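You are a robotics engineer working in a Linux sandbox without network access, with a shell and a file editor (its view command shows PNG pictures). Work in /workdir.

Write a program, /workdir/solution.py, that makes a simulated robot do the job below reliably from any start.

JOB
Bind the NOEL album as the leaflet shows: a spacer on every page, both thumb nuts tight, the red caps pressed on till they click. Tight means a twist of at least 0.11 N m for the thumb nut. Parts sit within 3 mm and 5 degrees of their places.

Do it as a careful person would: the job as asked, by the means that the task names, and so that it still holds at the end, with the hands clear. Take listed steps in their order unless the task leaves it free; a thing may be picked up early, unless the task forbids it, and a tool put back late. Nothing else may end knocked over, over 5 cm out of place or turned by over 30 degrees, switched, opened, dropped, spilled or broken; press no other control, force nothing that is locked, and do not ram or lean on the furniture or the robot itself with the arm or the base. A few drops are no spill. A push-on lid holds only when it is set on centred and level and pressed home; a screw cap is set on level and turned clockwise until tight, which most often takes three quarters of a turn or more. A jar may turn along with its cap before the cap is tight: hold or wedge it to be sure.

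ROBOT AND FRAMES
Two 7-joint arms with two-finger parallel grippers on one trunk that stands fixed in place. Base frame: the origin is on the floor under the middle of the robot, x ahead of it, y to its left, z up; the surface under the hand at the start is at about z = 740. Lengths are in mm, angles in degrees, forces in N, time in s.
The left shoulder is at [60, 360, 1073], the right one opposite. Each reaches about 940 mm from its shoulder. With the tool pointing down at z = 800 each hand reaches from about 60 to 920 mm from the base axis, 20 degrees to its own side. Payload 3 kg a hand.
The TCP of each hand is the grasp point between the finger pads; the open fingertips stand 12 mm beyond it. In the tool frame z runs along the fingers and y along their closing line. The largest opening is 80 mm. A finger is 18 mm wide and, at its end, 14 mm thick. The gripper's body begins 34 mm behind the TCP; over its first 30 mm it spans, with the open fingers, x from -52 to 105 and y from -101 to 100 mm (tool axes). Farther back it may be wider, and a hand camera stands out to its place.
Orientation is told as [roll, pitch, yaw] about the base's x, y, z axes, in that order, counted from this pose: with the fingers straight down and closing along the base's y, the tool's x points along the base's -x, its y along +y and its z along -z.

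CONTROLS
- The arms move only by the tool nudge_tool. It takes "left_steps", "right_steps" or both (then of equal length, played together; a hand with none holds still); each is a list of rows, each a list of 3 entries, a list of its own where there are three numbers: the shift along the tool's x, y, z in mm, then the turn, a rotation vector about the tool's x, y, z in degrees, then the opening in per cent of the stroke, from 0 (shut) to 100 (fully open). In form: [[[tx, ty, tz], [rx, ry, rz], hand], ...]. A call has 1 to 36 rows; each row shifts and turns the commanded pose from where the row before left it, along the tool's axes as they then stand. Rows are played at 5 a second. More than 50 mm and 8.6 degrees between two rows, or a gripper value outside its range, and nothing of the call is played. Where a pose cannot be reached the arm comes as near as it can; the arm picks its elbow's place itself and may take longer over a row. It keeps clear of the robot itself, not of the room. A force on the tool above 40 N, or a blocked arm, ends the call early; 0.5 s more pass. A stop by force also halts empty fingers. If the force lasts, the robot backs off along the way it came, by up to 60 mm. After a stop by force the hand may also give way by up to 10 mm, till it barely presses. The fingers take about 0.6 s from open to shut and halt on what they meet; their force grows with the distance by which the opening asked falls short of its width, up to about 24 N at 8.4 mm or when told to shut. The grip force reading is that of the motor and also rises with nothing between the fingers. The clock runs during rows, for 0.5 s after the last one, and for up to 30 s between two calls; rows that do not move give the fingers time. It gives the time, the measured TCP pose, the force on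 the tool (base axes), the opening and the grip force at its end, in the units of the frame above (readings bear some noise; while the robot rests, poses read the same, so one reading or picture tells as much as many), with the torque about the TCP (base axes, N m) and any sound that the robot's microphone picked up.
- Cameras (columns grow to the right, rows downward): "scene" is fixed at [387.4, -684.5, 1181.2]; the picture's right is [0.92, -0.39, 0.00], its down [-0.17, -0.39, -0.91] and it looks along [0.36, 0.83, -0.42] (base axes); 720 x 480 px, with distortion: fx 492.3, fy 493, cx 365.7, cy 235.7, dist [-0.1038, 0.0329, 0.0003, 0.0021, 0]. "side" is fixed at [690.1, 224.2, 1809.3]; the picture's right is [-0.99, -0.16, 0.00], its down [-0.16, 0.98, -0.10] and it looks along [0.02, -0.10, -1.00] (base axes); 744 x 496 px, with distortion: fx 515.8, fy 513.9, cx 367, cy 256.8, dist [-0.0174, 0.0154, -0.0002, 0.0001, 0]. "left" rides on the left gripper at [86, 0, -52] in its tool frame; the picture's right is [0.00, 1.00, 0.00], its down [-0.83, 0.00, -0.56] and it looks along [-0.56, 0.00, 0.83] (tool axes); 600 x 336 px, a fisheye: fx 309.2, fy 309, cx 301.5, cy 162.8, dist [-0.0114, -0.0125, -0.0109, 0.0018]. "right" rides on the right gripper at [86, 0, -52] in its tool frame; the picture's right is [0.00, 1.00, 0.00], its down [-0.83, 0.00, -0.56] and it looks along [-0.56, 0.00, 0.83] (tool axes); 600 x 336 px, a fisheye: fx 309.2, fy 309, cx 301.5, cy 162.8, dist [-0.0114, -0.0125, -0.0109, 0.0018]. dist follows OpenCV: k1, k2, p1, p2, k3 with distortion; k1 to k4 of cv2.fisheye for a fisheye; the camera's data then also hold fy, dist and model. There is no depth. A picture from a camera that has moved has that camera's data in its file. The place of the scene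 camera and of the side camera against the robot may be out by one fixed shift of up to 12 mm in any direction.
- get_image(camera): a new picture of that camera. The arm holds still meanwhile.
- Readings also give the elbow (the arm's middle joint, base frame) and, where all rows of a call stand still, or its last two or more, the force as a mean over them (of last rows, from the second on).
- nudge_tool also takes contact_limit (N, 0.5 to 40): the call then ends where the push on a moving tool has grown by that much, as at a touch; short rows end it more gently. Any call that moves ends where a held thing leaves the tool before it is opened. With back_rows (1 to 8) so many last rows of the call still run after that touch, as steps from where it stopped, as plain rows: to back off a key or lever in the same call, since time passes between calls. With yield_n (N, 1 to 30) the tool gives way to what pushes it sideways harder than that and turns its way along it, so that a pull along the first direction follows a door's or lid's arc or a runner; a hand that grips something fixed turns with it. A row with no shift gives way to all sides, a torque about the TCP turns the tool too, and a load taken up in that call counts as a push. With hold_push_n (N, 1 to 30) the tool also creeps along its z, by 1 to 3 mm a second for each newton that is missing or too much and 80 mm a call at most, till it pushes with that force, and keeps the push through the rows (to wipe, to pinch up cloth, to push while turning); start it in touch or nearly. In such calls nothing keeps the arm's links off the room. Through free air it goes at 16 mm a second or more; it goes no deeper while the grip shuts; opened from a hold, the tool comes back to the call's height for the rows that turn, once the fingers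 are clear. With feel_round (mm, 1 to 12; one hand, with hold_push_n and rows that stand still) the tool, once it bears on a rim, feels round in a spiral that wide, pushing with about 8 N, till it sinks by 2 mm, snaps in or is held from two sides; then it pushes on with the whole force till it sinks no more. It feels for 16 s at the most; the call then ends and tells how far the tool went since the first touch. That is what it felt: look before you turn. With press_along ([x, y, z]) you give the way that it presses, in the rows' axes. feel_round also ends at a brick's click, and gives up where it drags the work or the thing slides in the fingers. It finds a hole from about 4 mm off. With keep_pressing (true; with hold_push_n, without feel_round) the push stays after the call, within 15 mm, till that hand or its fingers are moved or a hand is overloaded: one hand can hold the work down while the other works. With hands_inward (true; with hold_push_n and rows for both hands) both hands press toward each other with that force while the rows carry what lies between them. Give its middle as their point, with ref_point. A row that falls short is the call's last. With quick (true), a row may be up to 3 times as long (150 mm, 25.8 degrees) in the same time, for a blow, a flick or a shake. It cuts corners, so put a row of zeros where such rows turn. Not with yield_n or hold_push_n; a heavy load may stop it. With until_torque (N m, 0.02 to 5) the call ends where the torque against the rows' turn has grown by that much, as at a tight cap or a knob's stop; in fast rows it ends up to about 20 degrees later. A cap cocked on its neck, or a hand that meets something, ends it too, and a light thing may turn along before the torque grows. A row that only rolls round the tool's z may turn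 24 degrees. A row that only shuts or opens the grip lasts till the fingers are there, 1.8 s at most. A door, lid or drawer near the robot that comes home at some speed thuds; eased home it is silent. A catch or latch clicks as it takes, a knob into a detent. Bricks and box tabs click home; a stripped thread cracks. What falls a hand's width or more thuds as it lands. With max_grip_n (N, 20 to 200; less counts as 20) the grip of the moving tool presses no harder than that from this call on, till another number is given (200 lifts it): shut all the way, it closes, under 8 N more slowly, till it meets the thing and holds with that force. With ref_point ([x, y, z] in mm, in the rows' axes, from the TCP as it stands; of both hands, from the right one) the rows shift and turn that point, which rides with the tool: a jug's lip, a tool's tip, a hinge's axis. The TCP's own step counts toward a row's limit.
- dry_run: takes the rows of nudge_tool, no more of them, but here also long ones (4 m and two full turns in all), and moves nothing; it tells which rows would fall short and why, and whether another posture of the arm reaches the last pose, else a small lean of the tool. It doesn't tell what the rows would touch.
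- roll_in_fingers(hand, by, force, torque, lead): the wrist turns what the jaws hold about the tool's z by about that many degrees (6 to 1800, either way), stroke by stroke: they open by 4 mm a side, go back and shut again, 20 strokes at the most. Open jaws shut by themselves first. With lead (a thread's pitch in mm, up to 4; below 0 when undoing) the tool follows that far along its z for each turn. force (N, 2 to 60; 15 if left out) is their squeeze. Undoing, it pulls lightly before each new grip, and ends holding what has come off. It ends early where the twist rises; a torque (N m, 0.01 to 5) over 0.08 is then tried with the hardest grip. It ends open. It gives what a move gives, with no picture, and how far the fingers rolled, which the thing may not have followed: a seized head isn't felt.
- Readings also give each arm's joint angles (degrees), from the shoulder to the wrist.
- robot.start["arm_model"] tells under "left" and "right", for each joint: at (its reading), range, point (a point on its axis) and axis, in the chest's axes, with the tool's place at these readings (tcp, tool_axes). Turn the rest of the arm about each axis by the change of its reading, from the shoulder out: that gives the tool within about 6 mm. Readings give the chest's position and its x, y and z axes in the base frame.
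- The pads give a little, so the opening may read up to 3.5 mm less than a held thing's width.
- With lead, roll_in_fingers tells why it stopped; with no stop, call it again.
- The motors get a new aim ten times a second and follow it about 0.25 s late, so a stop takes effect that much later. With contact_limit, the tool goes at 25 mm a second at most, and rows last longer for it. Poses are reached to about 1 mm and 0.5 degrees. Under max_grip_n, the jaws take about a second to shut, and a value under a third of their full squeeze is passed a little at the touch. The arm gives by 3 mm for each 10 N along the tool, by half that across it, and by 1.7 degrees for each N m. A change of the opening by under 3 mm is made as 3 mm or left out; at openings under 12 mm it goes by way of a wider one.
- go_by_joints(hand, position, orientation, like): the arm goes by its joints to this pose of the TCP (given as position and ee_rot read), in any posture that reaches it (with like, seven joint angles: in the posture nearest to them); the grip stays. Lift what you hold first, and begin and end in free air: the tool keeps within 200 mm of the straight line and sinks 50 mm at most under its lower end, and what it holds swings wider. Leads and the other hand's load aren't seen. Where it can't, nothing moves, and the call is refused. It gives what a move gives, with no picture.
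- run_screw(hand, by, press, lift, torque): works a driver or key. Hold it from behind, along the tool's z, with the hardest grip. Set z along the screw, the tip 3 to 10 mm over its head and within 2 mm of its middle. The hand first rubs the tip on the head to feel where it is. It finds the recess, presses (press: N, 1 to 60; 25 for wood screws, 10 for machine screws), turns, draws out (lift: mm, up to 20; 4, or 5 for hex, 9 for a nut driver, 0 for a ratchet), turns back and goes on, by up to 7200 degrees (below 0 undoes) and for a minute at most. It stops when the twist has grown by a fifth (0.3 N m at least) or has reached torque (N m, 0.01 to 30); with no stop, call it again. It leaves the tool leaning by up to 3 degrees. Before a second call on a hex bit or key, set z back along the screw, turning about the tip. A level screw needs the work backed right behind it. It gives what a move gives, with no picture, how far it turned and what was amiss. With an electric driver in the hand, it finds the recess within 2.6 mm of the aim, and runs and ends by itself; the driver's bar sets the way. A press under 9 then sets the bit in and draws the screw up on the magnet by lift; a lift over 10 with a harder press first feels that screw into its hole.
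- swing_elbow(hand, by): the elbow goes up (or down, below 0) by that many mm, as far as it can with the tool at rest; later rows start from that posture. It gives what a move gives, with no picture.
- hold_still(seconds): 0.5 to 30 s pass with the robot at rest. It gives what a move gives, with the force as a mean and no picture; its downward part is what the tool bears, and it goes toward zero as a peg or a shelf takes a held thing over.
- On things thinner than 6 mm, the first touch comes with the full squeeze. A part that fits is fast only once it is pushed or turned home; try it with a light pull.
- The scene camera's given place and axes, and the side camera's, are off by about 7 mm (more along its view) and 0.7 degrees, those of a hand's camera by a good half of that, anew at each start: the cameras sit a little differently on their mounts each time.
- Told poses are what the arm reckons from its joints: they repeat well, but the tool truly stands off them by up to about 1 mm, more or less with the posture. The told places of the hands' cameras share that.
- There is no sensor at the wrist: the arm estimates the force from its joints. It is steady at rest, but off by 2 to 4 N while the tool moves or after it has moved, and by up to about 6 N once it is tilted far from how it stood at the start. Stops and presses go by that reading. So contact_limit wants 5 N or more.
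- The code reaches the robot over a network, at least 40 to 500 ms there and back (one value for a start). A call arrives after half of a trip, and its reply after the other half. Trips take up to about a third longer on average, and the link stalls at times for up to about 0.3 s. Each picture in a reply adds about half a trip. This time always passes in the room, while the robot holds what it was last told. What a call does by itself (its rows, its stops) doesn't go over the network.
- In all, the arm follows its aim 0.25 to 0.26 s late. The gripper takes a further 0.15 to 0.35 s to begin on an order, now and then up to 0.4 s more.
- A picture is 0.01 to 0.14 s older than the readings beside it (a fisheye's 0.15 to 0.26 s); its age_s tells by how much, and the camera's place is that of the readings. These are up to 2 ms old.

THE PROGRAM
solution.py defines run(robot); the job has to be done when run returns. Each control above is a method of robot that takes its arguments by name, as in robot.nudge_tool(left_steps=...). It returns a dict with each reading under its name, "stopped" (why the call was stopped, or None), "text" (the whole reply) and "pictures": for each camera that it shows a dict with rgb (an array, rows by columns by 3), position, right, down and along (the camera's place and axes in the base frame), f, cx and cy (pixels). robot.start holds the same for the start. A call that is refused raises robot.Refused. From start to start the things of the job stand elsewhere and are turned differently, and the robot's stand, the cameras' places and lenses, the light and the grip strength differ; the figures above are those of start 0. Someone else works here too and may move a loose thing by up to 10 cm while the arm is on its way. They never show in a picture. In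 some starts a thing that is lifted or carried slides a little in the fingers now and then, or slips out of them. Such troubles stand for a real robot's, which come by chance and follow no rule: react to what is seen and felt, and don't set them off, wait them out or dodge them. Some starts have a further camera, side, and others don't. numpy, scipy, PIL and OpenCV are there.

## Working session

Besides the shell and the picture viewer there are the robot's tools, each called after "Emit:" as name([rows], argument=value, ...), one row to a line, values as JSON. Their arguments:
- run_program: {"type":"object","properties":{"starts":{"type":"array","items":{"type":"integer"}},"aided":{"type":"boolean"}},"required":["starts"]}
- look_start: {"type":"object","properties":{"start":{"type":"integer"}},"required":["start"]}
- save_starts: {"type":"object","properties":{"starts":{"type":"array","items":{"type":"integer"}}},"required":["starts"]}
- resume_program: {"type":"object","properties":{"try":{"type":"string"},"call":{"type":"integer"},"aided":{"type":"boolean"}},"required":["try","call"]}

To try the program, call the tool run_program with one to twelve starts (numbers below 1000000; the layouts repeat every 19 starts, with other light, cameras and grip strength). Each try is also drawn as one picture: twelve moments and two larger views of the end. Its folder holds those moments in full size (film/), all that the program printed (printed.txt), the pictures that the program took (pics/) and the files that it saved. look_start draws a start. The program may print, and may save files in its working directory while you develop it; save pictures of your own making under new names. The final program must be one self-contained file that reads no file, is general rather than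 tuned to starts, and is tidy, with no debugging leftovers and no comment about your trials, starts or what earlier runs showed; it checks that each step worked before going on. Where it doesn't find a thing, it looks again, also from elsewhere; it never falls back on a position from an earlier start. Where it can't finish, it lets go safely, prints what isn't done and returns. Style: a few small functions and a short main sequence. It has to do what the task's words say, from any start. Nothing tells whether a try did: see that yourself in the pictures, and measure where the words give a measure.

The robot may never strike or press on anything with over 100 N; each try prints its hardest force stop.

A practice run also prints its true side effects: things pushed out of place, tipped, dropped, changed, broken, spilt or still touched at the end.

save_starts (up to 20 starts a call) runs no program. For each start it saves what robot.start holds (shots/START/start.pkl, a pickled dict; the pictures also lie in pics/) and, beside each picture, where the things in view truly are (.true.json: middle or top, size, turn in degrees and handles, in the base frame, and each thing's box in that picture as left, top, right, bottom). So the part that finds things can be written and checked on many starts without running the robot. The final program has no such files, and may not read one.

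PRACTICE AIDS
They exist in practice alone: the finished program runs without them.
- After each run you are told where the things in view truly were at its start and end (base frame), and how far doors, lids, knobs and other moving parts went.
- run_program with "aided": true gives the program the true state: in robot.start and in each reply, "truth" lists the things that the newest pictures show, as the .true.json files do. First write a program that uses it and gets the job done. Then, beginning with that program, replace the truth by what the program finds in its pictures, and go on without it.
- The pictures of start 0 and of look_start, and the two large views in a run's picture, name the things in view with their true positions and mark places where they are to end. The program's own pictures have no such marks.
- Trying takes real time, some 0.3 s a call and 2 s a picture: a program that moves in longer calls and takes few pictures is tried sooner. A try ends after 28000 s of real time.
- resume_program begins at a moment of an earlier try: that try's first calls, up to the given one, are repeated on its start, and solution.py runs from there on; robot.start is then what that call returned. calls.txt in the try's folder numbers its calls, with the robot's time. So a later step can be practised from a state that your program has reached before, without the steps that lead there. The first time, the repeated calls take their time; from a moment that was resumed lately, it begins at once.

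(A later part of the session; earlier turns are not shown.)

```bash
cd /workdir && ls runs src && wc -l src/*.py && cut -c1-220 runs/013_start1/printed.txt | head -150
```

```text
runs:
002_start0
003_start0
004_start0
005_start0
006_start0
007_start0
008_start1
008_start11
008_start12
008_start3
008_start5
008_start9
009_start0
009_start1
009_start11
009_start12
009_start14
009_start3
009_start5
009_start9
010_start1
011_start1
012_start1
013_start1

src:
a_geom.py
b_vision.py
base0.py
c_hand.py
d_bench.py
e1.py
e2.py
e3.py
e4.py
e5.py
e6.py
e_plan.py
f_job.py
x1.py
x2.py
y_states.py
z_dev.py
   284 src/a_geom.py
   229 src/b_vision.py
    36 src/base0.py
   203 src/c_hand.py
   143 src/d_bench.py
    11 src/e1.py
    43 src/e2.py
    23 src/e3.py
     8 src/e4.py
    75 src/e5.py
    29 src/e6.py
   110 src/e_plan.py
   353 src/f_job.py
    24 src/x1.py
    83 src/x2.py
     1 src/y_states.py
    85 src/z_dev.py
  1740 total
[331] thaw runs/012_start1/state_331.pkl ['stopped', 'text', 'time', 'left_position', 'left_ee_rot']
[333]   stop stopped in row 23 (left hand): the torque grew by the amount asked; the commanded pose is now the measured one
[333] air 0.12 167
[335] air 0.15 270
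[338] air 0.15 270
[341] air 0.2 270
[344] air 0.2 270
[347] air 0.25 270
[351]   #81 trace [0.44 0.16 0.   0.3 ] 0.71
[351]   #81 see_knob [ 0.02 -0.06  0.18 -0.    0.   -0.  ] 0.63
[351]    height 0.18
[355]   load [ 0.19  0.14 -0.11] F [-0.4 -1.4  3.4] M [0.07, 0.09, 0.03] w 15.6 tilt 0.2 twist 144
[356]   stop stopped in row 2 (left hand): the torque grew by the amount asked; the commanded pose is now the measured one
[356]   0.15 turned 2 grasp 34.1 [-0.68  0.64  0.19] F [-0.3 -0.2  0.6] M [-0.11, 0.03, 0.01] w 15.6 tilt 0.3 twist 141
[360]   #82 trace [-1.19 -2.19  0.    0.3 ] 0.72
[360]   #82 see_knob [ 0.01  0.07  0.   -0.    0.    0.  ] 0.66
[360]    height 0.0
[364]   load [-0.35  0.57 -0.16] F [ 2.2 -1.8  3.8] M [0.16, 0.1, 0.07] w 15.6 tilt 0.4 twist 144
[365]   stop stopped in row 3 (left hand): the torque grew by the amount asked; the commanded pose is now the measured one
[365]   0.2 turned 4 grasp 34.2 [-0.51  0.17  0.04] F [ 1.3 -0.6  3.5] M [-0.01, 0.15, 0.0] w 16.0 tilt 0.2 twist 139
[369]   #83 trace [-0.57  0.05  0.    0.3 ] 0.72
[369]   #83 see_knob [ 0.02 -0.05  0.31 -0.    0.   -0.  ] 0.63
[369]    height 0.31
[372]   load [-0.38 -0.01  0.29] F [ 3.3 -2.2  2.7] M [0.11, 0.11, 0.12] w 15.6 tilt 0.4 twist 144
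[373]   0.25 turned 90 grasp 33.7 [-1.08  0.68  0.09] F [ 0.3 -1.1  4.1] M [0.16, 0.04, 0.15] w 15.6 tilt 0.5 twist 54
[377]   #84 trace [ 0.88  1.73  0.   -1.3 ] 0.72
[377]   #84 see_knob [ 0.02  0.02  0.22 -0.   -0.    0.  ] 0.7
[377]    height 0.22
[380]   load [-0.12 -0.39  0.34] F [-0.1 -1.5  4.4] M [0.02, -0.12, 0.03] w 15.6 tilt 0.3 twist 144
[381]   stop stopped in row 3 (left hand): the torque grew by the amount asked; the commanded pose is now the measured one
[381]   0.3 turned 12 grasp 34.2 [-0.57 -0.61  0.34] F [ 0.6 -1.3  1.7] M [0.01, 0.11, -0.12] w 16.0 tilt 0.3 twist 133
[385]   #85 trace [-0.88 -2.01  0.    0.6 ] 0.71
[385]   #85 see_knob [ 0.01 -0.2   0.14  0.    0.   -0.  ] 0.65
[385]    height 0.14
[388]   load [ 0.2  -0.14 -0.26] F [ 0.5 -1.3  3.1] M [0.0, 0.18, 0.08] w 15.6 tilt 0.2 twist 143
[389]   0.35 turned 89 grasp 34.0 [-0.28  0.74 -0.15] F [-0.4 -0.9  2.8] M [-0.04, -0.01, 0.08] w 15.6 tilt 0.5 twist 53
[393]   #86 trace [ 0.24  1.14  0.   -0.3 ] 0.72
[393]   #86 see_knob [ 0.03 -0.3   0.26  0.    0.    0.  ] 0.65
[393]    height 0.26
[395]   load [-0.96 -0.23  0.24] F [ 2.  -2.2  3.2] M [0.04, 0.1, 0.09] w 15.6 tilt 0.3 twist 143
[396]   0.45 turned 90 grasp 34.2 [-0.08  0.34  0.14] F [ 0.4 -0.8  4.4] M [-0.01, 0.03, 0.22] w 15.6 tilt 0.3 twist 54
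[399] screw thumb nut left t=770.6 real=705
[402]   #87 knob [ 685.69 -344.67  746.35   -0.     -0.01   -0.  ] was [ 688.6  -345.47  746.  ]
[402] pick thumb nut right 
[406]   #88 check_load [-0.18  0.44  0.   -0.   -0.   -0.  ] 0.94
[407] put right 
[409]   #89 check_load [-0.18 -0.08  0.   -0.   -0.   -0.  ] 0.86
[415]   #90 knob [632.03   3.76 746.27  -0.    -0.01  -0.  ] was [630.01   5.92 746.  ]
[415] pick thumb nut left 
[419]   #91 check_load [-0.03  0.22  0.   -0.   -0.01 -0.  ] 0.89
[422]   #92 check_load [-0.03  0.01  0.   -0.    0.    0.  ] 0.69
[422]   #92 trace [ 1.47 -0.33  0.    0.3 ] 0.69
[423]   over [-0.24 -0.08  8.32] F [ 0.3 -0.3  0.9] M [-0.1, 0.09, 0.02] w 16.0 tilt 1.3 twist 143
[424]   stop stopped in row 7 (left hand): the force on the tool changed by as much as was asked; the commanded pose now li
[424]   down [-0.47  0.12  5.42] F [ 0.4 -1.8  0.8] M [0.16, 0.11, 0.05] w 16.0 tilt 1.2 twist 143
[424]    TEXT left joints allow a turn about the tool's z of: [320.0, -30.0] | stopped in row 7 (left hand): the force on the tool changed by as much as was asked; the commanded pose now lies on the row's line, as far al
[424] angle 270
[424] sweep 270 0.0
[425]   load [-0.69  0.22  5.32] F [ 1.2 -2.1  2.8] M [0.14, 0.15, 0.05] w 16.0 tilt 1.1 twist 143
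[426]   turned 270 total 270 [-0.17  0.09  4.53] F [0.6 1.6 2.4] M [-0.03, 0.0, 0.0] w 15.6 tilt 1.4 twist -127
[431]   #93 trace [-1.87 -0.97  0.    0.7 ] 0.75
[431]   #93 see_knob [ 0.   -0.45  1.2   0.01 -0.   -0.  ] 0.65
[431]    height 4.3
[434]   load [-0.18  0.47  4.61] F [ 2.8 -1.2  1.8] M [0.09, 0.05, 0.05] w 15.6 tilt 1.2 twist 143
[435]   turned 270 total 540 [-0.02 -0.7   4.32] F [ 4.7 -2.8  3.2] M [0.1, -0.02, 0.05] w 15.6 tilt 1.7 twist -126
[440]   #94 trace [ 0.06 -0.45  0.    0.  ] 0.76
[440]   #94 see_knob [ 0.01 -0.53  0.13  0.01 -0.    0.  ] 0.7
[440]    height 3.83
[447]   load [0.07 1.64 3.91] F [ 1.7 -1.7  3.8] M [-0.03, 0.25, 0.0] w 15.6 tilt 1.0 twist 144
[448]   turned 270 total 810 [-1.14 -0.55  3.51] F [ 4.9 -2.2  4.6] M [-0.06, 0.1, 0.08] w 15.6 tilt 2.0 twist -126
[453]   #95 trace [-1.68 -0.19  0.    0.3 ] 0.74
[453]   #95 see_knob [ 0.   -0.56 -0.    0.01  0.    0.  ] 0.68
[453]    height 3.23
[456]   load [-0.16 -0.2   4.01] F [ 3.3 -1.6  1.8] M [0.1, 0.04, -0.01] w 16.0 tilt 1.1 twist 144
[457]   turned 270 total 1080 [0.32 0.1  2.81] F [ 4.2 -2.5  4.2] M [-0.13, -0.1, 0.02] w 15.6 tilt 1.4 twist -126
[462]   #96 trace [-0.11  0.48  0.    0.  ] 0.75
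[462]   #96 see_knob [-0.   -0.54  0.14  0.02  0.   -0.  ] 0.72
[462]    height 2.76
[469]   load [0.38 0.23 2.96] F [-0.3 -1.6  3. ] M [0.1, 0.09, 0.02] w 15.6 tilt 1.3 twist 144
[470]   turned 270 total 1350 [-0.36  0.46  2.06] F [-0.9 -1.6  3.8] M [-0.13, -0.05, 0.0] w 15.6 tilt 1.2 twist -126
[475]   #97 trace [ 0.26 -1.03  0.    1.4 ] 0.74
[475]   #97 see_knob [ 0.   -0.53 -0.07  0.01  0.    0.  ] 0.7
[475]    height 2.09
[478]   load [-0.16  0.31  2.86] F [ 4.3 -1.9  3.1] M [0.01, 0.2, 0.01] w 15.6 tilt 1.8 twist 145
[479]   turned 270 total 1620 [-0.22 -0.58  2.26] F [ 4.4 -0.3  4.5] M [-0.06, 0.11, -0.09] w 15.6 tilt 1.8 twist -125
[484]   #98 trace [ 0.66 -0.32  0.    0.7 ] 0.73
[484]   #98 see_knob [ 0.04 -0.67 -0.09  0.02  0.    0.  ] 0.71
[484]    height 1.4
[491]   load [0.49 0.4  2.46] F [ 2.9 -1.2  3.7] M [-0.01, 0.06, 0.01] w 16.0 tilt 1.2 twist 146
[492]   turned 270 total 1890 [-1.09  0.47  1.56] F [ 4.9 -2.6  2.4] M [0.14, -0.01, 0.01] w 16.0 tilt 1.4 twist -124
[497]   #99 trace [-0.26 -1.38  0.    1.  ] 0.73
[497]   #99 see_knob [ 0.02 -0.57  0.17  0.01  0.    0.  ] 0.66
[497]    height 0.97
[504]   load [ 0.51 -0.21  1.01] F [ 1.2 -1.8  4.1] M [0.05, 0.1, -0.05] w 15.6 tilt 1.3 twist 147
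[505]   stop stopped in row 36 (left hand): the torque grew by the amount asked; the commanded pose is now the measured one
[505]   turned 267 total 2157 [-0.82  0.09  0.71] F [ 2.5 -0.8  2. ] M [0.0, 0.29, -0.19] w 15.6 tilt 1.2 twist -120
[505]    TEXT left joints allow a turn about the tool's z of: [50.0, -290.0] | stopped in row 36 (left hand): the torque grew by the amount asked; the commanded pose is now the measured one
[510]   #100 trace [-0.74 -0.64  0.   -1.6 ] 0.73
[510]   #100 see_knob [ 0.05 -0.72  0.04  0.02  0.01  0.  ] 0.68
[510]    height 0.42
[512]    TEXT fingers rolled: 90.0 | strokes: 2
[512]   rolled [ 0.71 -0.33  0.41] F [ 0.3 -1.7  2. ] M [0.12, 0.13, 0.08] w 25.8 tilt 1.0 twist 55
[515]   #101 trace [ 0.53  1.56  0.   -2.6 ] 0.79
[515]   #101 see_knob [ 0.58  0.03  0.88 -0.    0.01 -0.  ] 0.74
[515]    height 0.88
[515] label left t=1027.3 real=1171
[517]   #102 measure_flat [ 1.54 -1.77  0.36  0.04  0.04  0.23] 0.89
[517] pick label left 
[522]   #103 measure_held_flat [ 0.79  0.14 -0.22  0.07 -0.47 -0.05] 0.88
[522] thread label front cover left 
[524]   #104 measure_held_flat [-0.03  0.05 -0.01  0.05 -0.03  0.05] 0.87
[524]   #104 trace [ 0.02 -0.14  0.   -0.  ] 0.84
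[531]   #105 measure_held_flat [-0.29  0.04  0.05 -0.07  0.05 -0.16] 0.81
[534]   #106 thread [-0.19  0.63 -0.8   0.   -0.14 -0.02] 0.81
[534] press cap left t=1052.5 real=1206
[537]   #107 knob [ 591.53 -278.36  739.7     0.      0.      0.  ] was [ 591.55 -278.74  740.  ]
[537] pick cap right 
[539]   stop stopped in row 6 (right hand): the force on the tool changed by as much as was asked; the commanded pose now l
^^^^^^^^
  File "solution.py", line 1424, in hover
    base=leant(h,cover.pose@frame(spot)); job.fetch(knob,[base@spin(z=y) for y in range(0,360,15)])
                                          ~~~~~~~~~^^^^^^^^^^^^^^^^^^^^^^^^^^^^^^^^^^^^^^^^^^^^^^^^
  File "solution.py", line 1162, in fetch
    elif not self.relay(part, seats):
             ~~~~~~~~~~^^^^^^^^^^^^^
  File "solution.py", line 1137, in relay
    self.pick(part, grip)
    ~~~~~~~~~^^^^^^^^^^^^
  File "solution.py", line 1394, in g
    return f(job, *a, **k)
  File "solution.py", line 1089, in pick
    raise Trouble(f"the fingers met something beside the {part.name}")
<run_path>.Trouble: the fingers met something beside the cap

[539] END 1064.2 1217
```

```bash
cd /workdir && cat src/a_geom.py src/c_hand.py
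```

```text
"""Bind the NOEL album. Lengths are in mm, angles in degrees, poses are 4x4 matrices."""
import functools
import itertools
from dataclasses import dataclass

import cv2
import numpy as np
from scipy import ndimage, optimize
from scipy.spatial.transform import Rotation

inv, norm = np.linalg.inv, np.linalg.norm


class Trouble(Exception):
    """A step did not go as planned."""


# ------------------------------------------------------------------ poses

def shift(x=0.0, y=0.0, z=0.0):
    pose = np.eye(4)
    pose[:3, 3] = x, y, z
    return pose


def spin(x=0.0, y=0.0, z=0.0):
    pose = np.eye(4)
    pose[:3, :3] = Rotation.from_rotvec([x, y, z], degrees=True).as_matrix()
    return pose


def step(six):
    return shift(*six[:3]) @ spin(*six[3:])


def six_of(pose):
    return np.r_[pose[:3, 3], Rotation.from_matrix(pose[:3, :3]).as_rotvec(degrees=True)]


def frame(point, yaw=0.0):
    return shift(*point) @ spin(z=yaw)


def carry(pose, points):
    return np.asarray(points, float) @ pose[:3, :3].T + pose[:3, 3]


def about(point, turn):
    """The motion that applies a turn about a fixed point."""
    return shift(*point) @ turn @ shift(*-np.asarray(point))


def lean_and_yaw(pose):
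    """Split an orientation into spin(*lean) @ spin(z=yaw), with a level lean vector."""
    axis = np.cross([0, 0, 1], pose[:3, 2])
    lean = axis / (norm(axis) + 1e-12) * tilt_of(pose)
    level = spin(*-lean) @ pose
    return lean, np.degrees(np.arctan2(level[1, 0], level[0, 0]))


def tilt_of(pose):
    return np.degrees(np.arccos(np.clip(pose[2, 2], -1, 1)))


def yaw_of(pose):
    return np.degrees(np.arctan2(pose[1, 0], pose[0, 0]))


def levelled(pose):
    return frame(pose[:3, 3], yaw_of(pose))


def wrap(angle):
    return (angle + 180) % 360 - 180


DOWN = spin(y=180)  # turns a frame with z up into a tool frame that points down


# ------------------------------------------------------------------ the kit

BOARD_TOP, TABLE_TOP = 746.0, 740.0  # each hand shifts its heights so that these hold
BOARD_SIZE, GRID = (840, 300), 25.4
REST = 7.0            # height of the rests on which the flat parts are laid out
PITCH = 21.0          # half the distance between two holes, posts or brads
POST, BRAD = 36.0, 7.0  # their heights
BRADS = (32.0, 74.0)  # how far the brads stand from the front cover's holes
PEGS = ((355, -117), (305, -117), (330, -74), (280, -74))  # on the board, from its middle
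BLUE, WHITE, DARK = (88, 120, 145), (240, 238, 228), (25, 28, 30)


@dataclass(eq=False)
class Flat:
    """A flat part. Its origin is on its top face between the holes; x runs to the free end."""
    name: str
    ends: tuple
    half: float
    thick: float
    colour: tuple
    corner: float = 4.0
    holes: tuple = ((0, -PITCH), (0, PITCH))
    photo: tuple = None
    raised: tuple = ()
    pattern: np.ndarray = None
    pose: np.ndarray = None

    @property
    def middle(self):
        return sum(self.ends) / 2

    @property
    def centre(self):
        return carry(self.pose, [self.middle, 0, 0])

    @property
    def width(self):
        return 2 * self.half

    @property
    def extent(self):
        return self.ends, (-self.half, self.half), (-self.thick, 0)

    def boxes(self):
        """Boxes that cover the part, each as x from, x to, y from, y to and top."""
        return [(*self.ends, -self.half, self.half, 0), *self.raised]


@dataclass(eq=False)
class Knob:
    """A nut or a cap. Its origin is at its mouth; z runs to the closed end."""
    name: str
    radius: float
    height: float
    pose: np.ndarray = None

    @property
    def centre(self):
        return carry(self.pose, [0, 0, self.height / 2])

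    @property
    def width(self):
        return 2 * self.radius

    @property
    def extent(self):
        return (-self.radius, self.radius), (-self.radius, self.radius), (0, self.height)

    @property
    def upright(self):
        return tilt_of(self.pose) < 20

    def posed(self, point, yaw, tilt, clear=0.0):
        """Its pose over a point of the floor, with the closed end tilted toward yaw."""
        rise = self.height / 2 * abs(np.cos(np.radians(tilt))) + self.radius * np.sin(np.radians(tilt))
        return frame(point, yaw) @ shift(z=rise + clear) @ spin(y=tilt) @ shift(z=-self.height / 2)


def page(letter, length, colour):
    photo = (18, length - 46)
    return Flat(f"page {letter}", (-12, length - 12), 30, 3, colour, photo=photo, raised=[(*photo, -22, 22, 3)])


def make_kit():
    jig = [(4, 34, -41, 41, 1.2), (174, 204, -41, 41, 1.2), (-23, 231, -13, 13, 1.2)]
    posts = [(-3, 3, y - 3, y + 3, POST) for y in (-PITCH, PITCH)]
    back = Flat("back cover", (-12, 220), 30, 2, (175, 70, 75), corner=0.1, holes=(), raised=jig + posts)
    pages = [page("L", 228, (65, 135, 80)), page("E", 196, (215, 135, 135)),
             page("O", 164, (115, 165, 210)), page("N", 132, (215, 175, 80))]
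    spacers = [Flat("spacer", (-12, 12), 30, 4, (220, 190, 140)) for _ in pages]
    cover = Flat("front cover", (-12, 88), 30, 3, (220, 212, 208), raised=[(x - 3, x + 3, -3, 3, BRAD) for x in BRADS])
    label = Flat("label", (-29, 29), 14, 2, (215, 185, 100), corner=9,
                 holes=((-PITCH, 0), (PITCH, 0)))
    return back, pages, spacers, cover, label


def ring(centre, radius, z, count):
    """Points and tangents of a level circle."""
    a = (np.arange(count) + 0.5) * 2 * np.pi / count
    return np.c_[centre[0] + radius * np.cos(a), centre[1] + radius * np.sin(a), np.full(count, z),
                 -np.sin(a), np.cos(a), np.zeros(count)]


def line(a, b, spacing=2.0):
    a, b = np.array(a, float), np.array(b, float)
    count = max(1, int(norm(b - a) / spacing))
    points = a + np.outer((np.arange(count) + 0.5) / count, b - a)
    return np.c_[points, np.tile((b - a) / norm(b - a), (count, 1))]


def outline(ends, half, corner, z):
    """Points and tangents of a rounded rectangle, anticlockwise."""
    (x0, x1), y, r = ends, half, corner
    pieces = [line((x0 + r, -y, z), (x1 - r, -y, z)), line((x1, r - y, z), (x1, y - r, z)),
              line((x1 - r, y, z), (x0 + r, y, z)), line((x0, y - r, z), (x0, r - y, z))]
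    count = int(r * 0.8)
    if count:
        for k, centre in enumerate([(x1 - r, y - r), (x0 + r, y - r), (x0 + r, r - y), (x1 - r, r - y)]):
            pieces.append(ring(centre, r, z, 4 * count)[k * count:(k + 1) * count])
    return np.vstack(pieces)


def facing(edges, eye):
    """Those edge points of an anticlockwise outline whose wall the eye sees."""
    outward = np.c_[edges[:, 4], -edges[:, 3]]
    return edges[(outward * (eye[:2] - edges[:, :2])).sum(1) > 0]


def flanks(centre, radius, z0, z1, eye, spacing=1.0):
    """The two lines along which an upright cylinder stands out against its background."""
    to_eye = eye[:2] - centre
    a = np.arctan2(to_eye[1], to_eye[0])
    b = np.arccos(min(1.0, radius / norm(to_eye)))
    feet = [centre + radius * np.array([np.cos(c), np.sin(c)]) for c in (a - b, a + b)]
    return np.vstack([line((*foot, z0), (*foot, z1), spacing) for foot in feet])


def flat_edges(part, eye):
    """The edges of a flat part as seen from eye (in its frame), as rows of point and tangent."""
    pieces = [outline(part.ends, part.half, part.corner, 0),
              facing(outline(part.ends, part.half, part.corner, -part.thick), eye)]
    pieces += [ring(hole, 2.9, 0, 24) for hole in part.holes]
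    if part.photo:
        pieces += [outline(part.photo, 22, 0.1, 3), facing(outline(part.photo, 22, 0.1, 0), eye)]
    if part.name == "label":
        pieces += [outline((-13.5, 13.5), 10.5, 1.5, 0)]
    if part.name == "back cover":
        pieces += [post_edges(eye, 2)]
    if part.name == "front cover":
        pieces += [piece for x in BRADS for piece in (flanks(np.array([x, 0]), 2.2, 0.5, BRAD - 1, eye), ring((x, 0), 1.6, BRAD, 12))]
    return np.vstack(pieces)


def post_edges(eye, bottom):
    pieces = []
    for post in np.array([[0, -PITCH], [0, PITCH]]):
        tip = ring(post, 1.6, POST, 12)
        pieces += [flanks(post, 2.5, bottom, POST - 1.5, eye), facing(tip, 2 * np.r_[post, 0] - eye)]
    return np.vstack(pieces)


def knob_edges(knob, eye):
    r, h, axis, bevel = knob.radius, knob.height, np.zeros(2), 0.14 * knob.radius
    pieces = [flanks(axis, r, 1, h - bevel, eye), facing(ring(axis, r, h - bevel, 40), eye)]
    if eye[2] > h:
        pieces += [ring(axis, r - bevel, h, 48)]
    if eye[2] < 0:
        pieces += [ring(axis, r - 0.3, 0, 48), ring(axis, 2.7, 0, 16)]
    else:
        pieces += [facing(ring(axis, r, 0.3, 24), eye)]
    return np.vstack(pieces)


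def edges_of(part):
    return lambda eye: (knob_edges if isinstance(part, Knob) else flat_edges)(part, eye)


def sketch(part, res, rim):
    """A rough picture of a flat part on the board, from above; rows run along its x."""
    fine = 4
    size = np.ceil(np.array([part.ends[1] - part.ends[0] + 2 * rim, 2 * (part.half + rim)]) / res).astype(int)
    x, y = [(np.arange(n * fine) - (n * fine - 1) / 2) * res / fine for n in size]
    x, y = np.meshgrid(x + part.middle, y, indexing="ij")

    def box(x0, x1, y0, y1):
        return (x > x0) & (x < x1) & (y > y0) & (y < y1)

    picture = np.full(x.shape + (3,), BLUE, np.float32) * 0.85
    picture[box(*part.ends, -part.half, part.half)] = part.colour
    if part.photo:
        x0, x1 = part.photo
        picture[box(x0, x1, -22, 22)] = WHITE
        picture[box(x0 + 1.5, x1 - 1.5, -20.5, 20.5)] = 150, 120, 70
        picture[box(x0 + 1.5, x1 - 1.5, -20.5, -9)] = 85, 70, 60
        picture[box(x1 + 5, x1 + 30, -20, 20)] = (np.array(part.colour) + WHITE) / 2
    if part.name == "label":
        picture[box(-13.5, 13.5, -10.5, 10.5)] = WHITE
        picture[np.hypot(x, y) < 7.5] = 220, 150, 150
    if part.name == "back cover":
        x, y = np.abs(x - part.middle), np.abs(y)
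        picture[box(71, 101, 30.5, 40.5) | box(116.5, 126.5, -1, 13.5)] = 225, 180, 115
    for hole in part.holes:
        picture[np.hypot(x - hole[0], y - hole[1]) < 3] = DARK
    return cv2.resize(picture, tuple(size[::-1]), interpolation=cv2.INTER_AREA)


# ------------------------------------------------------------------ the hands

ARM, WRIST, OFFSET = 719.4, 207.0, 88.0  # shoulder to wrist; wrist to TCP along and across the tool
FINGER = 12.0                            # the fingertips stand this far beyond the TCP
CAMERA = (86.2, 0, -51.6)                # the camera's place on the tool


class Hand:
    """One arm with its gripper and its camera."""

    def __init__(self, robot, name):
        self.robot, self.name = robot, name
        self.side = 1 if name == "left" else -1
        self.shoulder = np.add(robot.start["chest position"], robot.start["arm_model"][name]["point"][0])
        self.mount, self.rise, self.bias = np.eye(4), 0.0, np.zeros(3)
        self.opening, self.parked = 80.0, False
        self.read(robot.start)

    def read(self, reply):
        self.reply = reply
        pose = shift(*reply[self.name + "_position"])
        pose[:3, :3] = Rotation.from_euler("xyz", reply[self.name + "_ee_rot"], degrees=True).as_matrix()
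        self.pose = shift(*self.bias + [0, 0, self.rise]) @ pose @ DOWN
        self.width = reply[self.name + "_width"]
        self.force = np.array(reply[self.name + "_force"])
        return reply["stopped"]

    def view(self, picture):
        camera = shift(*picture["position"])
        camera[:3, :3] = Rotation.from_matrix(np.c_[picture["right"], picture["down"], picture["along"]]).as_matrix()
        return View(picture, shift(z=self.rise) @ camera @ self.mount, self.pose, self.width)

    def look(self):
        """Take a picture, and bring the tool's reading into line with the camera's."""
        picture = self.robot.get_image(camera=self.name)["pictures"][self.name]
        miss = np.add(picture["position"], [0, 0, self.rise]) - carry(self.pose, CAMERA)
        self.bias, self.pose = self.bias + miss, shift(*miss) @ self.pose
        return self.view(picture)

    def heading(self, point):
        """The direction from the shoulder to a point."""
        return np.degrees(np.arctan2(point[1] - self.shoulder[1], point[0] - self.shoulder[0]))

    def twist(self, pose):
        """How far the last joint stands from the middle of its range, which is 164 either way."""
        return wrap(lean_and_yaw(pose @ DOWN)[1] - self.heading(pose[:3, 3]) + 45 * self.side)

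    def slack(self, pose):
        """By how much the arm is longer than this pose needs."""
        to_shoulder = self.shoulder + [0, 0, self.rise] - carry(pose, [0, 0, -WRIST])
        along = to_shoulder @ pose[:3, 2]
        return ARM - np.hypot(along, np.sqrt(to_shoulder @ to_shoulder - along ** 2) - OFFSET)

    def can(self, pose, leeway=0.0):
        return self.slack(pose) >= 6 - 2 * leeway and abs(self.twist(pose)) <= 156 + 4 * leeway

    def leaning(self, pose, pivot=None, most=12.0):
        """The pose, leant about the pivot toward the shoulder as far as the arm's length asks."""
        pivot = pose[:3, 3] if pivot is None else pivot
        axis = carry(spin(z=self.heading(pivot)), [0, -1, 0])
        for angle in np.arange(0, most + 0.1, 0.25):
            leant = about(pivot, spin(*axis * angle)) @ pose
            if self.slack(leant) >= 6:
                break
        return leant

    def path(self, start, goal, pace):
        """Poses on a straight line, turning the way that the wrist allows."""
        (lean0, yaw0), (lean1, _) = lean_and_yaw(start @ DOWN), lean_and_yaw(goal @ DOWN)
        turn = (self.twist(goal) + self.heading(goal[:3, 3])) - (self.twist(start) + self.heading(start[:3, 3]))
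        way = goal[:3, 3] - start[:3, 3]
        count = int(np.ceil(max(norm(way) / pace, np.hypot(turn, norm(lean1 - lean0)) / 7.5, 1e-6)))
        shares = np.arange(1, count + 1) / count
        if count > 2:
            shares = np.r_[0.4 / count, shares[:-1], 1 - 0.4 / count, 1]
        return [shift(*start[:3, 3] + s * way) @ spin(*lean0 + s * (lean1 - lean0)) @ spin(z=yaw0 + s * turn) @ DOWN
                for s in shares]

    def play(self, poses, **options):
        """Run through the poses. Gives the reason if that ended early."""
        poses = [self.pose] + list(poses)
        sixes = [six_of(inv(a) @ b).round(3).tolist() for a, b in zip(poses, poses[1:])]
        rows = [[six[:3], six[3:], self.opening / 0.8] for six in sixes]
        for i in range(0, len(rows), 36):
            if self.read(self.robot.nudge_tool(**{self.name + "_steps": rows[i:i + 36]}, **options)):
                break
        return self.reply["stopped"]

    def move(self, *goals, pace=40.0, rest=0):
        poses = [self.pose]
        for goal in goals:
            poses += self.path(poses[-1], goal, pace)
        if self.play(poses[1:] + poses[-1:] * rest):
            raise Trouble(self.reply["stopped"])
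        if norm(self.pose[:3, 3] - poses[-1][:3, 3]) > 8:
            raise Trouble(f"the {self.name} hand fell short of its goal")

    def feel(self, goal, limit=8.0, pace=4.0, rest=2):
        """Move slowly toward the goal. Tells whether something was touched on the way."""
        poses = self.path(self.pose, goal, pace)
        return bool(self.play(poses + poses[-1:] * rest, contact_limit=limit))

    def lift(self, height, pace=12.0):
        self.move(shift(z=height) @ self.pose, pace=pace, rest=2)

    def travel(self, goal, height):
        """Go to the goal by way of a height, and come to rest there."""
        way = [shift(z=height - pose[2, 3]) @ pose for pose in (self.pose, goal) if pose[2, 3] < height - 1]
        self.move(*way, goal, rest=2)

    def settle(self, point, target, within=0.4):
        """Shift until a point that rides with the tool stands at the target."""
        for _ in range(4):
            miss = target - carry(self.pose, point)
            if norm(miss[:2]) < within and abs(miss[2]) < 2 * within:
                break
            self.move(shift(*miss) @ self.pose, rest=1)

    def grip(self, opening):
        self.opening = float(np.clip(opening, 0, 80))
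        self.play([self.pose])

    def park(self):
        if not self.parked:
            self.travel(frame((560, 420 * self.side, 900), -30 * self.side) @ DOWN, 850)
        self.parked = True


@functools.cache
def underside(width, opening):
    """Points of the hand that face the table, for the fingers' sweep from an opening to a width."""
    def patch(xs, ys, z, spacing):
        return list(itertools.product(*[np.linspace(*r, int(np.ptp(r) / spacing) + 2) for r in (xs, ys)], [z]))

    points = patch((-9, 9), (width / 2, opening / 2 + 14), FINGER, 3) + patch((-13, 13), (width / 2 + 7, opening / 2 + 29), -8, 5)
    points += patch((-30, 30), (0, 100), -34, 7) + patch((-52, -30), (0, 40), -41, 7)
    points += patch((30, 93), (0, 30), -45, 7) + patch((110, 110), (0, 30), -69, 7)
    return np.vstack([points, np.multiply(points, [1, -1, 1])])


def find_board(views):
    """The middle of the blue board, turned along its length."""
    votes = 0
    for view in views:
        image, valid, points = view.plan(frame((750, 0, BOARD_TOP)), (400, 800), 4)
        blue = blueness(cv2.blur(image, (3, 3)))
        limit = np.mean(np.percentile(blue[valid], [50, 95]))
        votes = votes + valid * np.where(blue > limit, 1.0, -0.6) / (norm(points - view.camera[:3, 3], axis=2) / 400) ** 2
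    best = []
    for yaw in range(-135, -44, 3):
        shape = cv2.boxPoints(((120, 120), (BOARD_SIZE[1] / 4, BOARD_SIZE[0] / 4), -yaw))
        kernel = cv2.fillConvexPoly(np.zeros((241, 241), np.float32), shape.astype(np.int32), 1)
        score = cv2.filter2D(np.clip(votes, -1, 1).astype(np.float32), -1, kernel, borderType=cv2.BORDER_CONSTANT)
        best.append((score.max(), tuple(points.reshape(-1, 3)[score.argmax()]), yaw))
    return frame(*max(best)[1:])


def calibrate(hand, spot):
    """Find the camera's true seat on the hand, and the board's height, from the grid around spot."""
    sightings, lattice, guess = [], spot, np.zeros(12)

    def misses(x):
        return np.concatenate([(view.project(carry(lattice @ step(x[6:]), nodes), view.camera @ step(x[:6])) - pixels).ravel()
                               for view, nodes, pixels in sightings] + [x * [0.1, 0.1, 0.1, 1, 1, 1, 0, 0, 0.02, 3, 3, 0]])

    for turn, pitch in ((0, 0), (45, 25), (90, 0), (135, -10), (170, 25)):
        goal = frame(spot[:3, 3] + [0, 0, 85], hand.heading(spot[:3, 3]) - hand.side * turn) @ spin(y=pitch) @ DOWN
        hand.travel(goal, 830)
        told = hand.look()
        view = View(told.lens, told.camera @ step(guess[:6]), told.tool, hand.width)
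        points = crossings(view, lattice @ step(guess[6:]))
        if len(points) < 8:
            continue
        if not sightings:
            lattice = first_lattice(view, points, lattice)
        pixels = view.project(points)
        local = carry(inv(lattice @ step(guess[6:])), view.onto(pixels, (lattice @ step(guess[6:]))[2, 3]))
        phase = np.angle(np.exp(2j * np.pi * local / GRID).mean(0)) * GRID / (2 * np.pi)
        sightings.append((told, np.round((local - phase) / GRID) * GRID * [1, 1, 0], pixels))
        result = optimize.least_squares(misses, guess, loss="cauchy", f_scale=0.7)
        guess = result.x
    if len(sightings) < 4 or np.median(np.abs(result.fun)) > 0.6:
        raise Trouble(f"the {hand.name} camera could not be calibrated")
    hand.mount = hand.mount @ step(guess[:6])
    hand.rise += BOARD_TOP - (lattice @ step(guess[6:]))[2, 3]
    hand.read(hand.reply)
    return yaw_of(lattice @ step(guess[6:]))


def first_lattice(view, points, rough):
    """The grid's height, direction and one of its crossings, from the steps between crossings."""
    steps = (points[:, None] - points)[..., :2].reshape(-1, 2)
    steps = steps[np.abs(norm(steps, axis=1) / GRID - 1) < 0.22]
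    if len(steps) < 8:
        raise Trouble("the board's grid is not in view")
    eye = view.camera[:3, 3]
    points = eye + (points - eye) * GRID / np.median(norm(steps, axis=1))
    yaw = yaw_of(rough) + np.median(wrap(4 * (np.degrees(np.arctan2(steps[:, 1], steps[:, 0])) - yaw_of(rough)))) / 4
    pose = frame(points.mean(0), yaw)
    phase = np.angle(np.exp(2j * np.pi * carry(inv(pose), points) / GRID).mean(0))
    return pose @ shift(*phase[:2] * GRID / (2 * np.pi))
```

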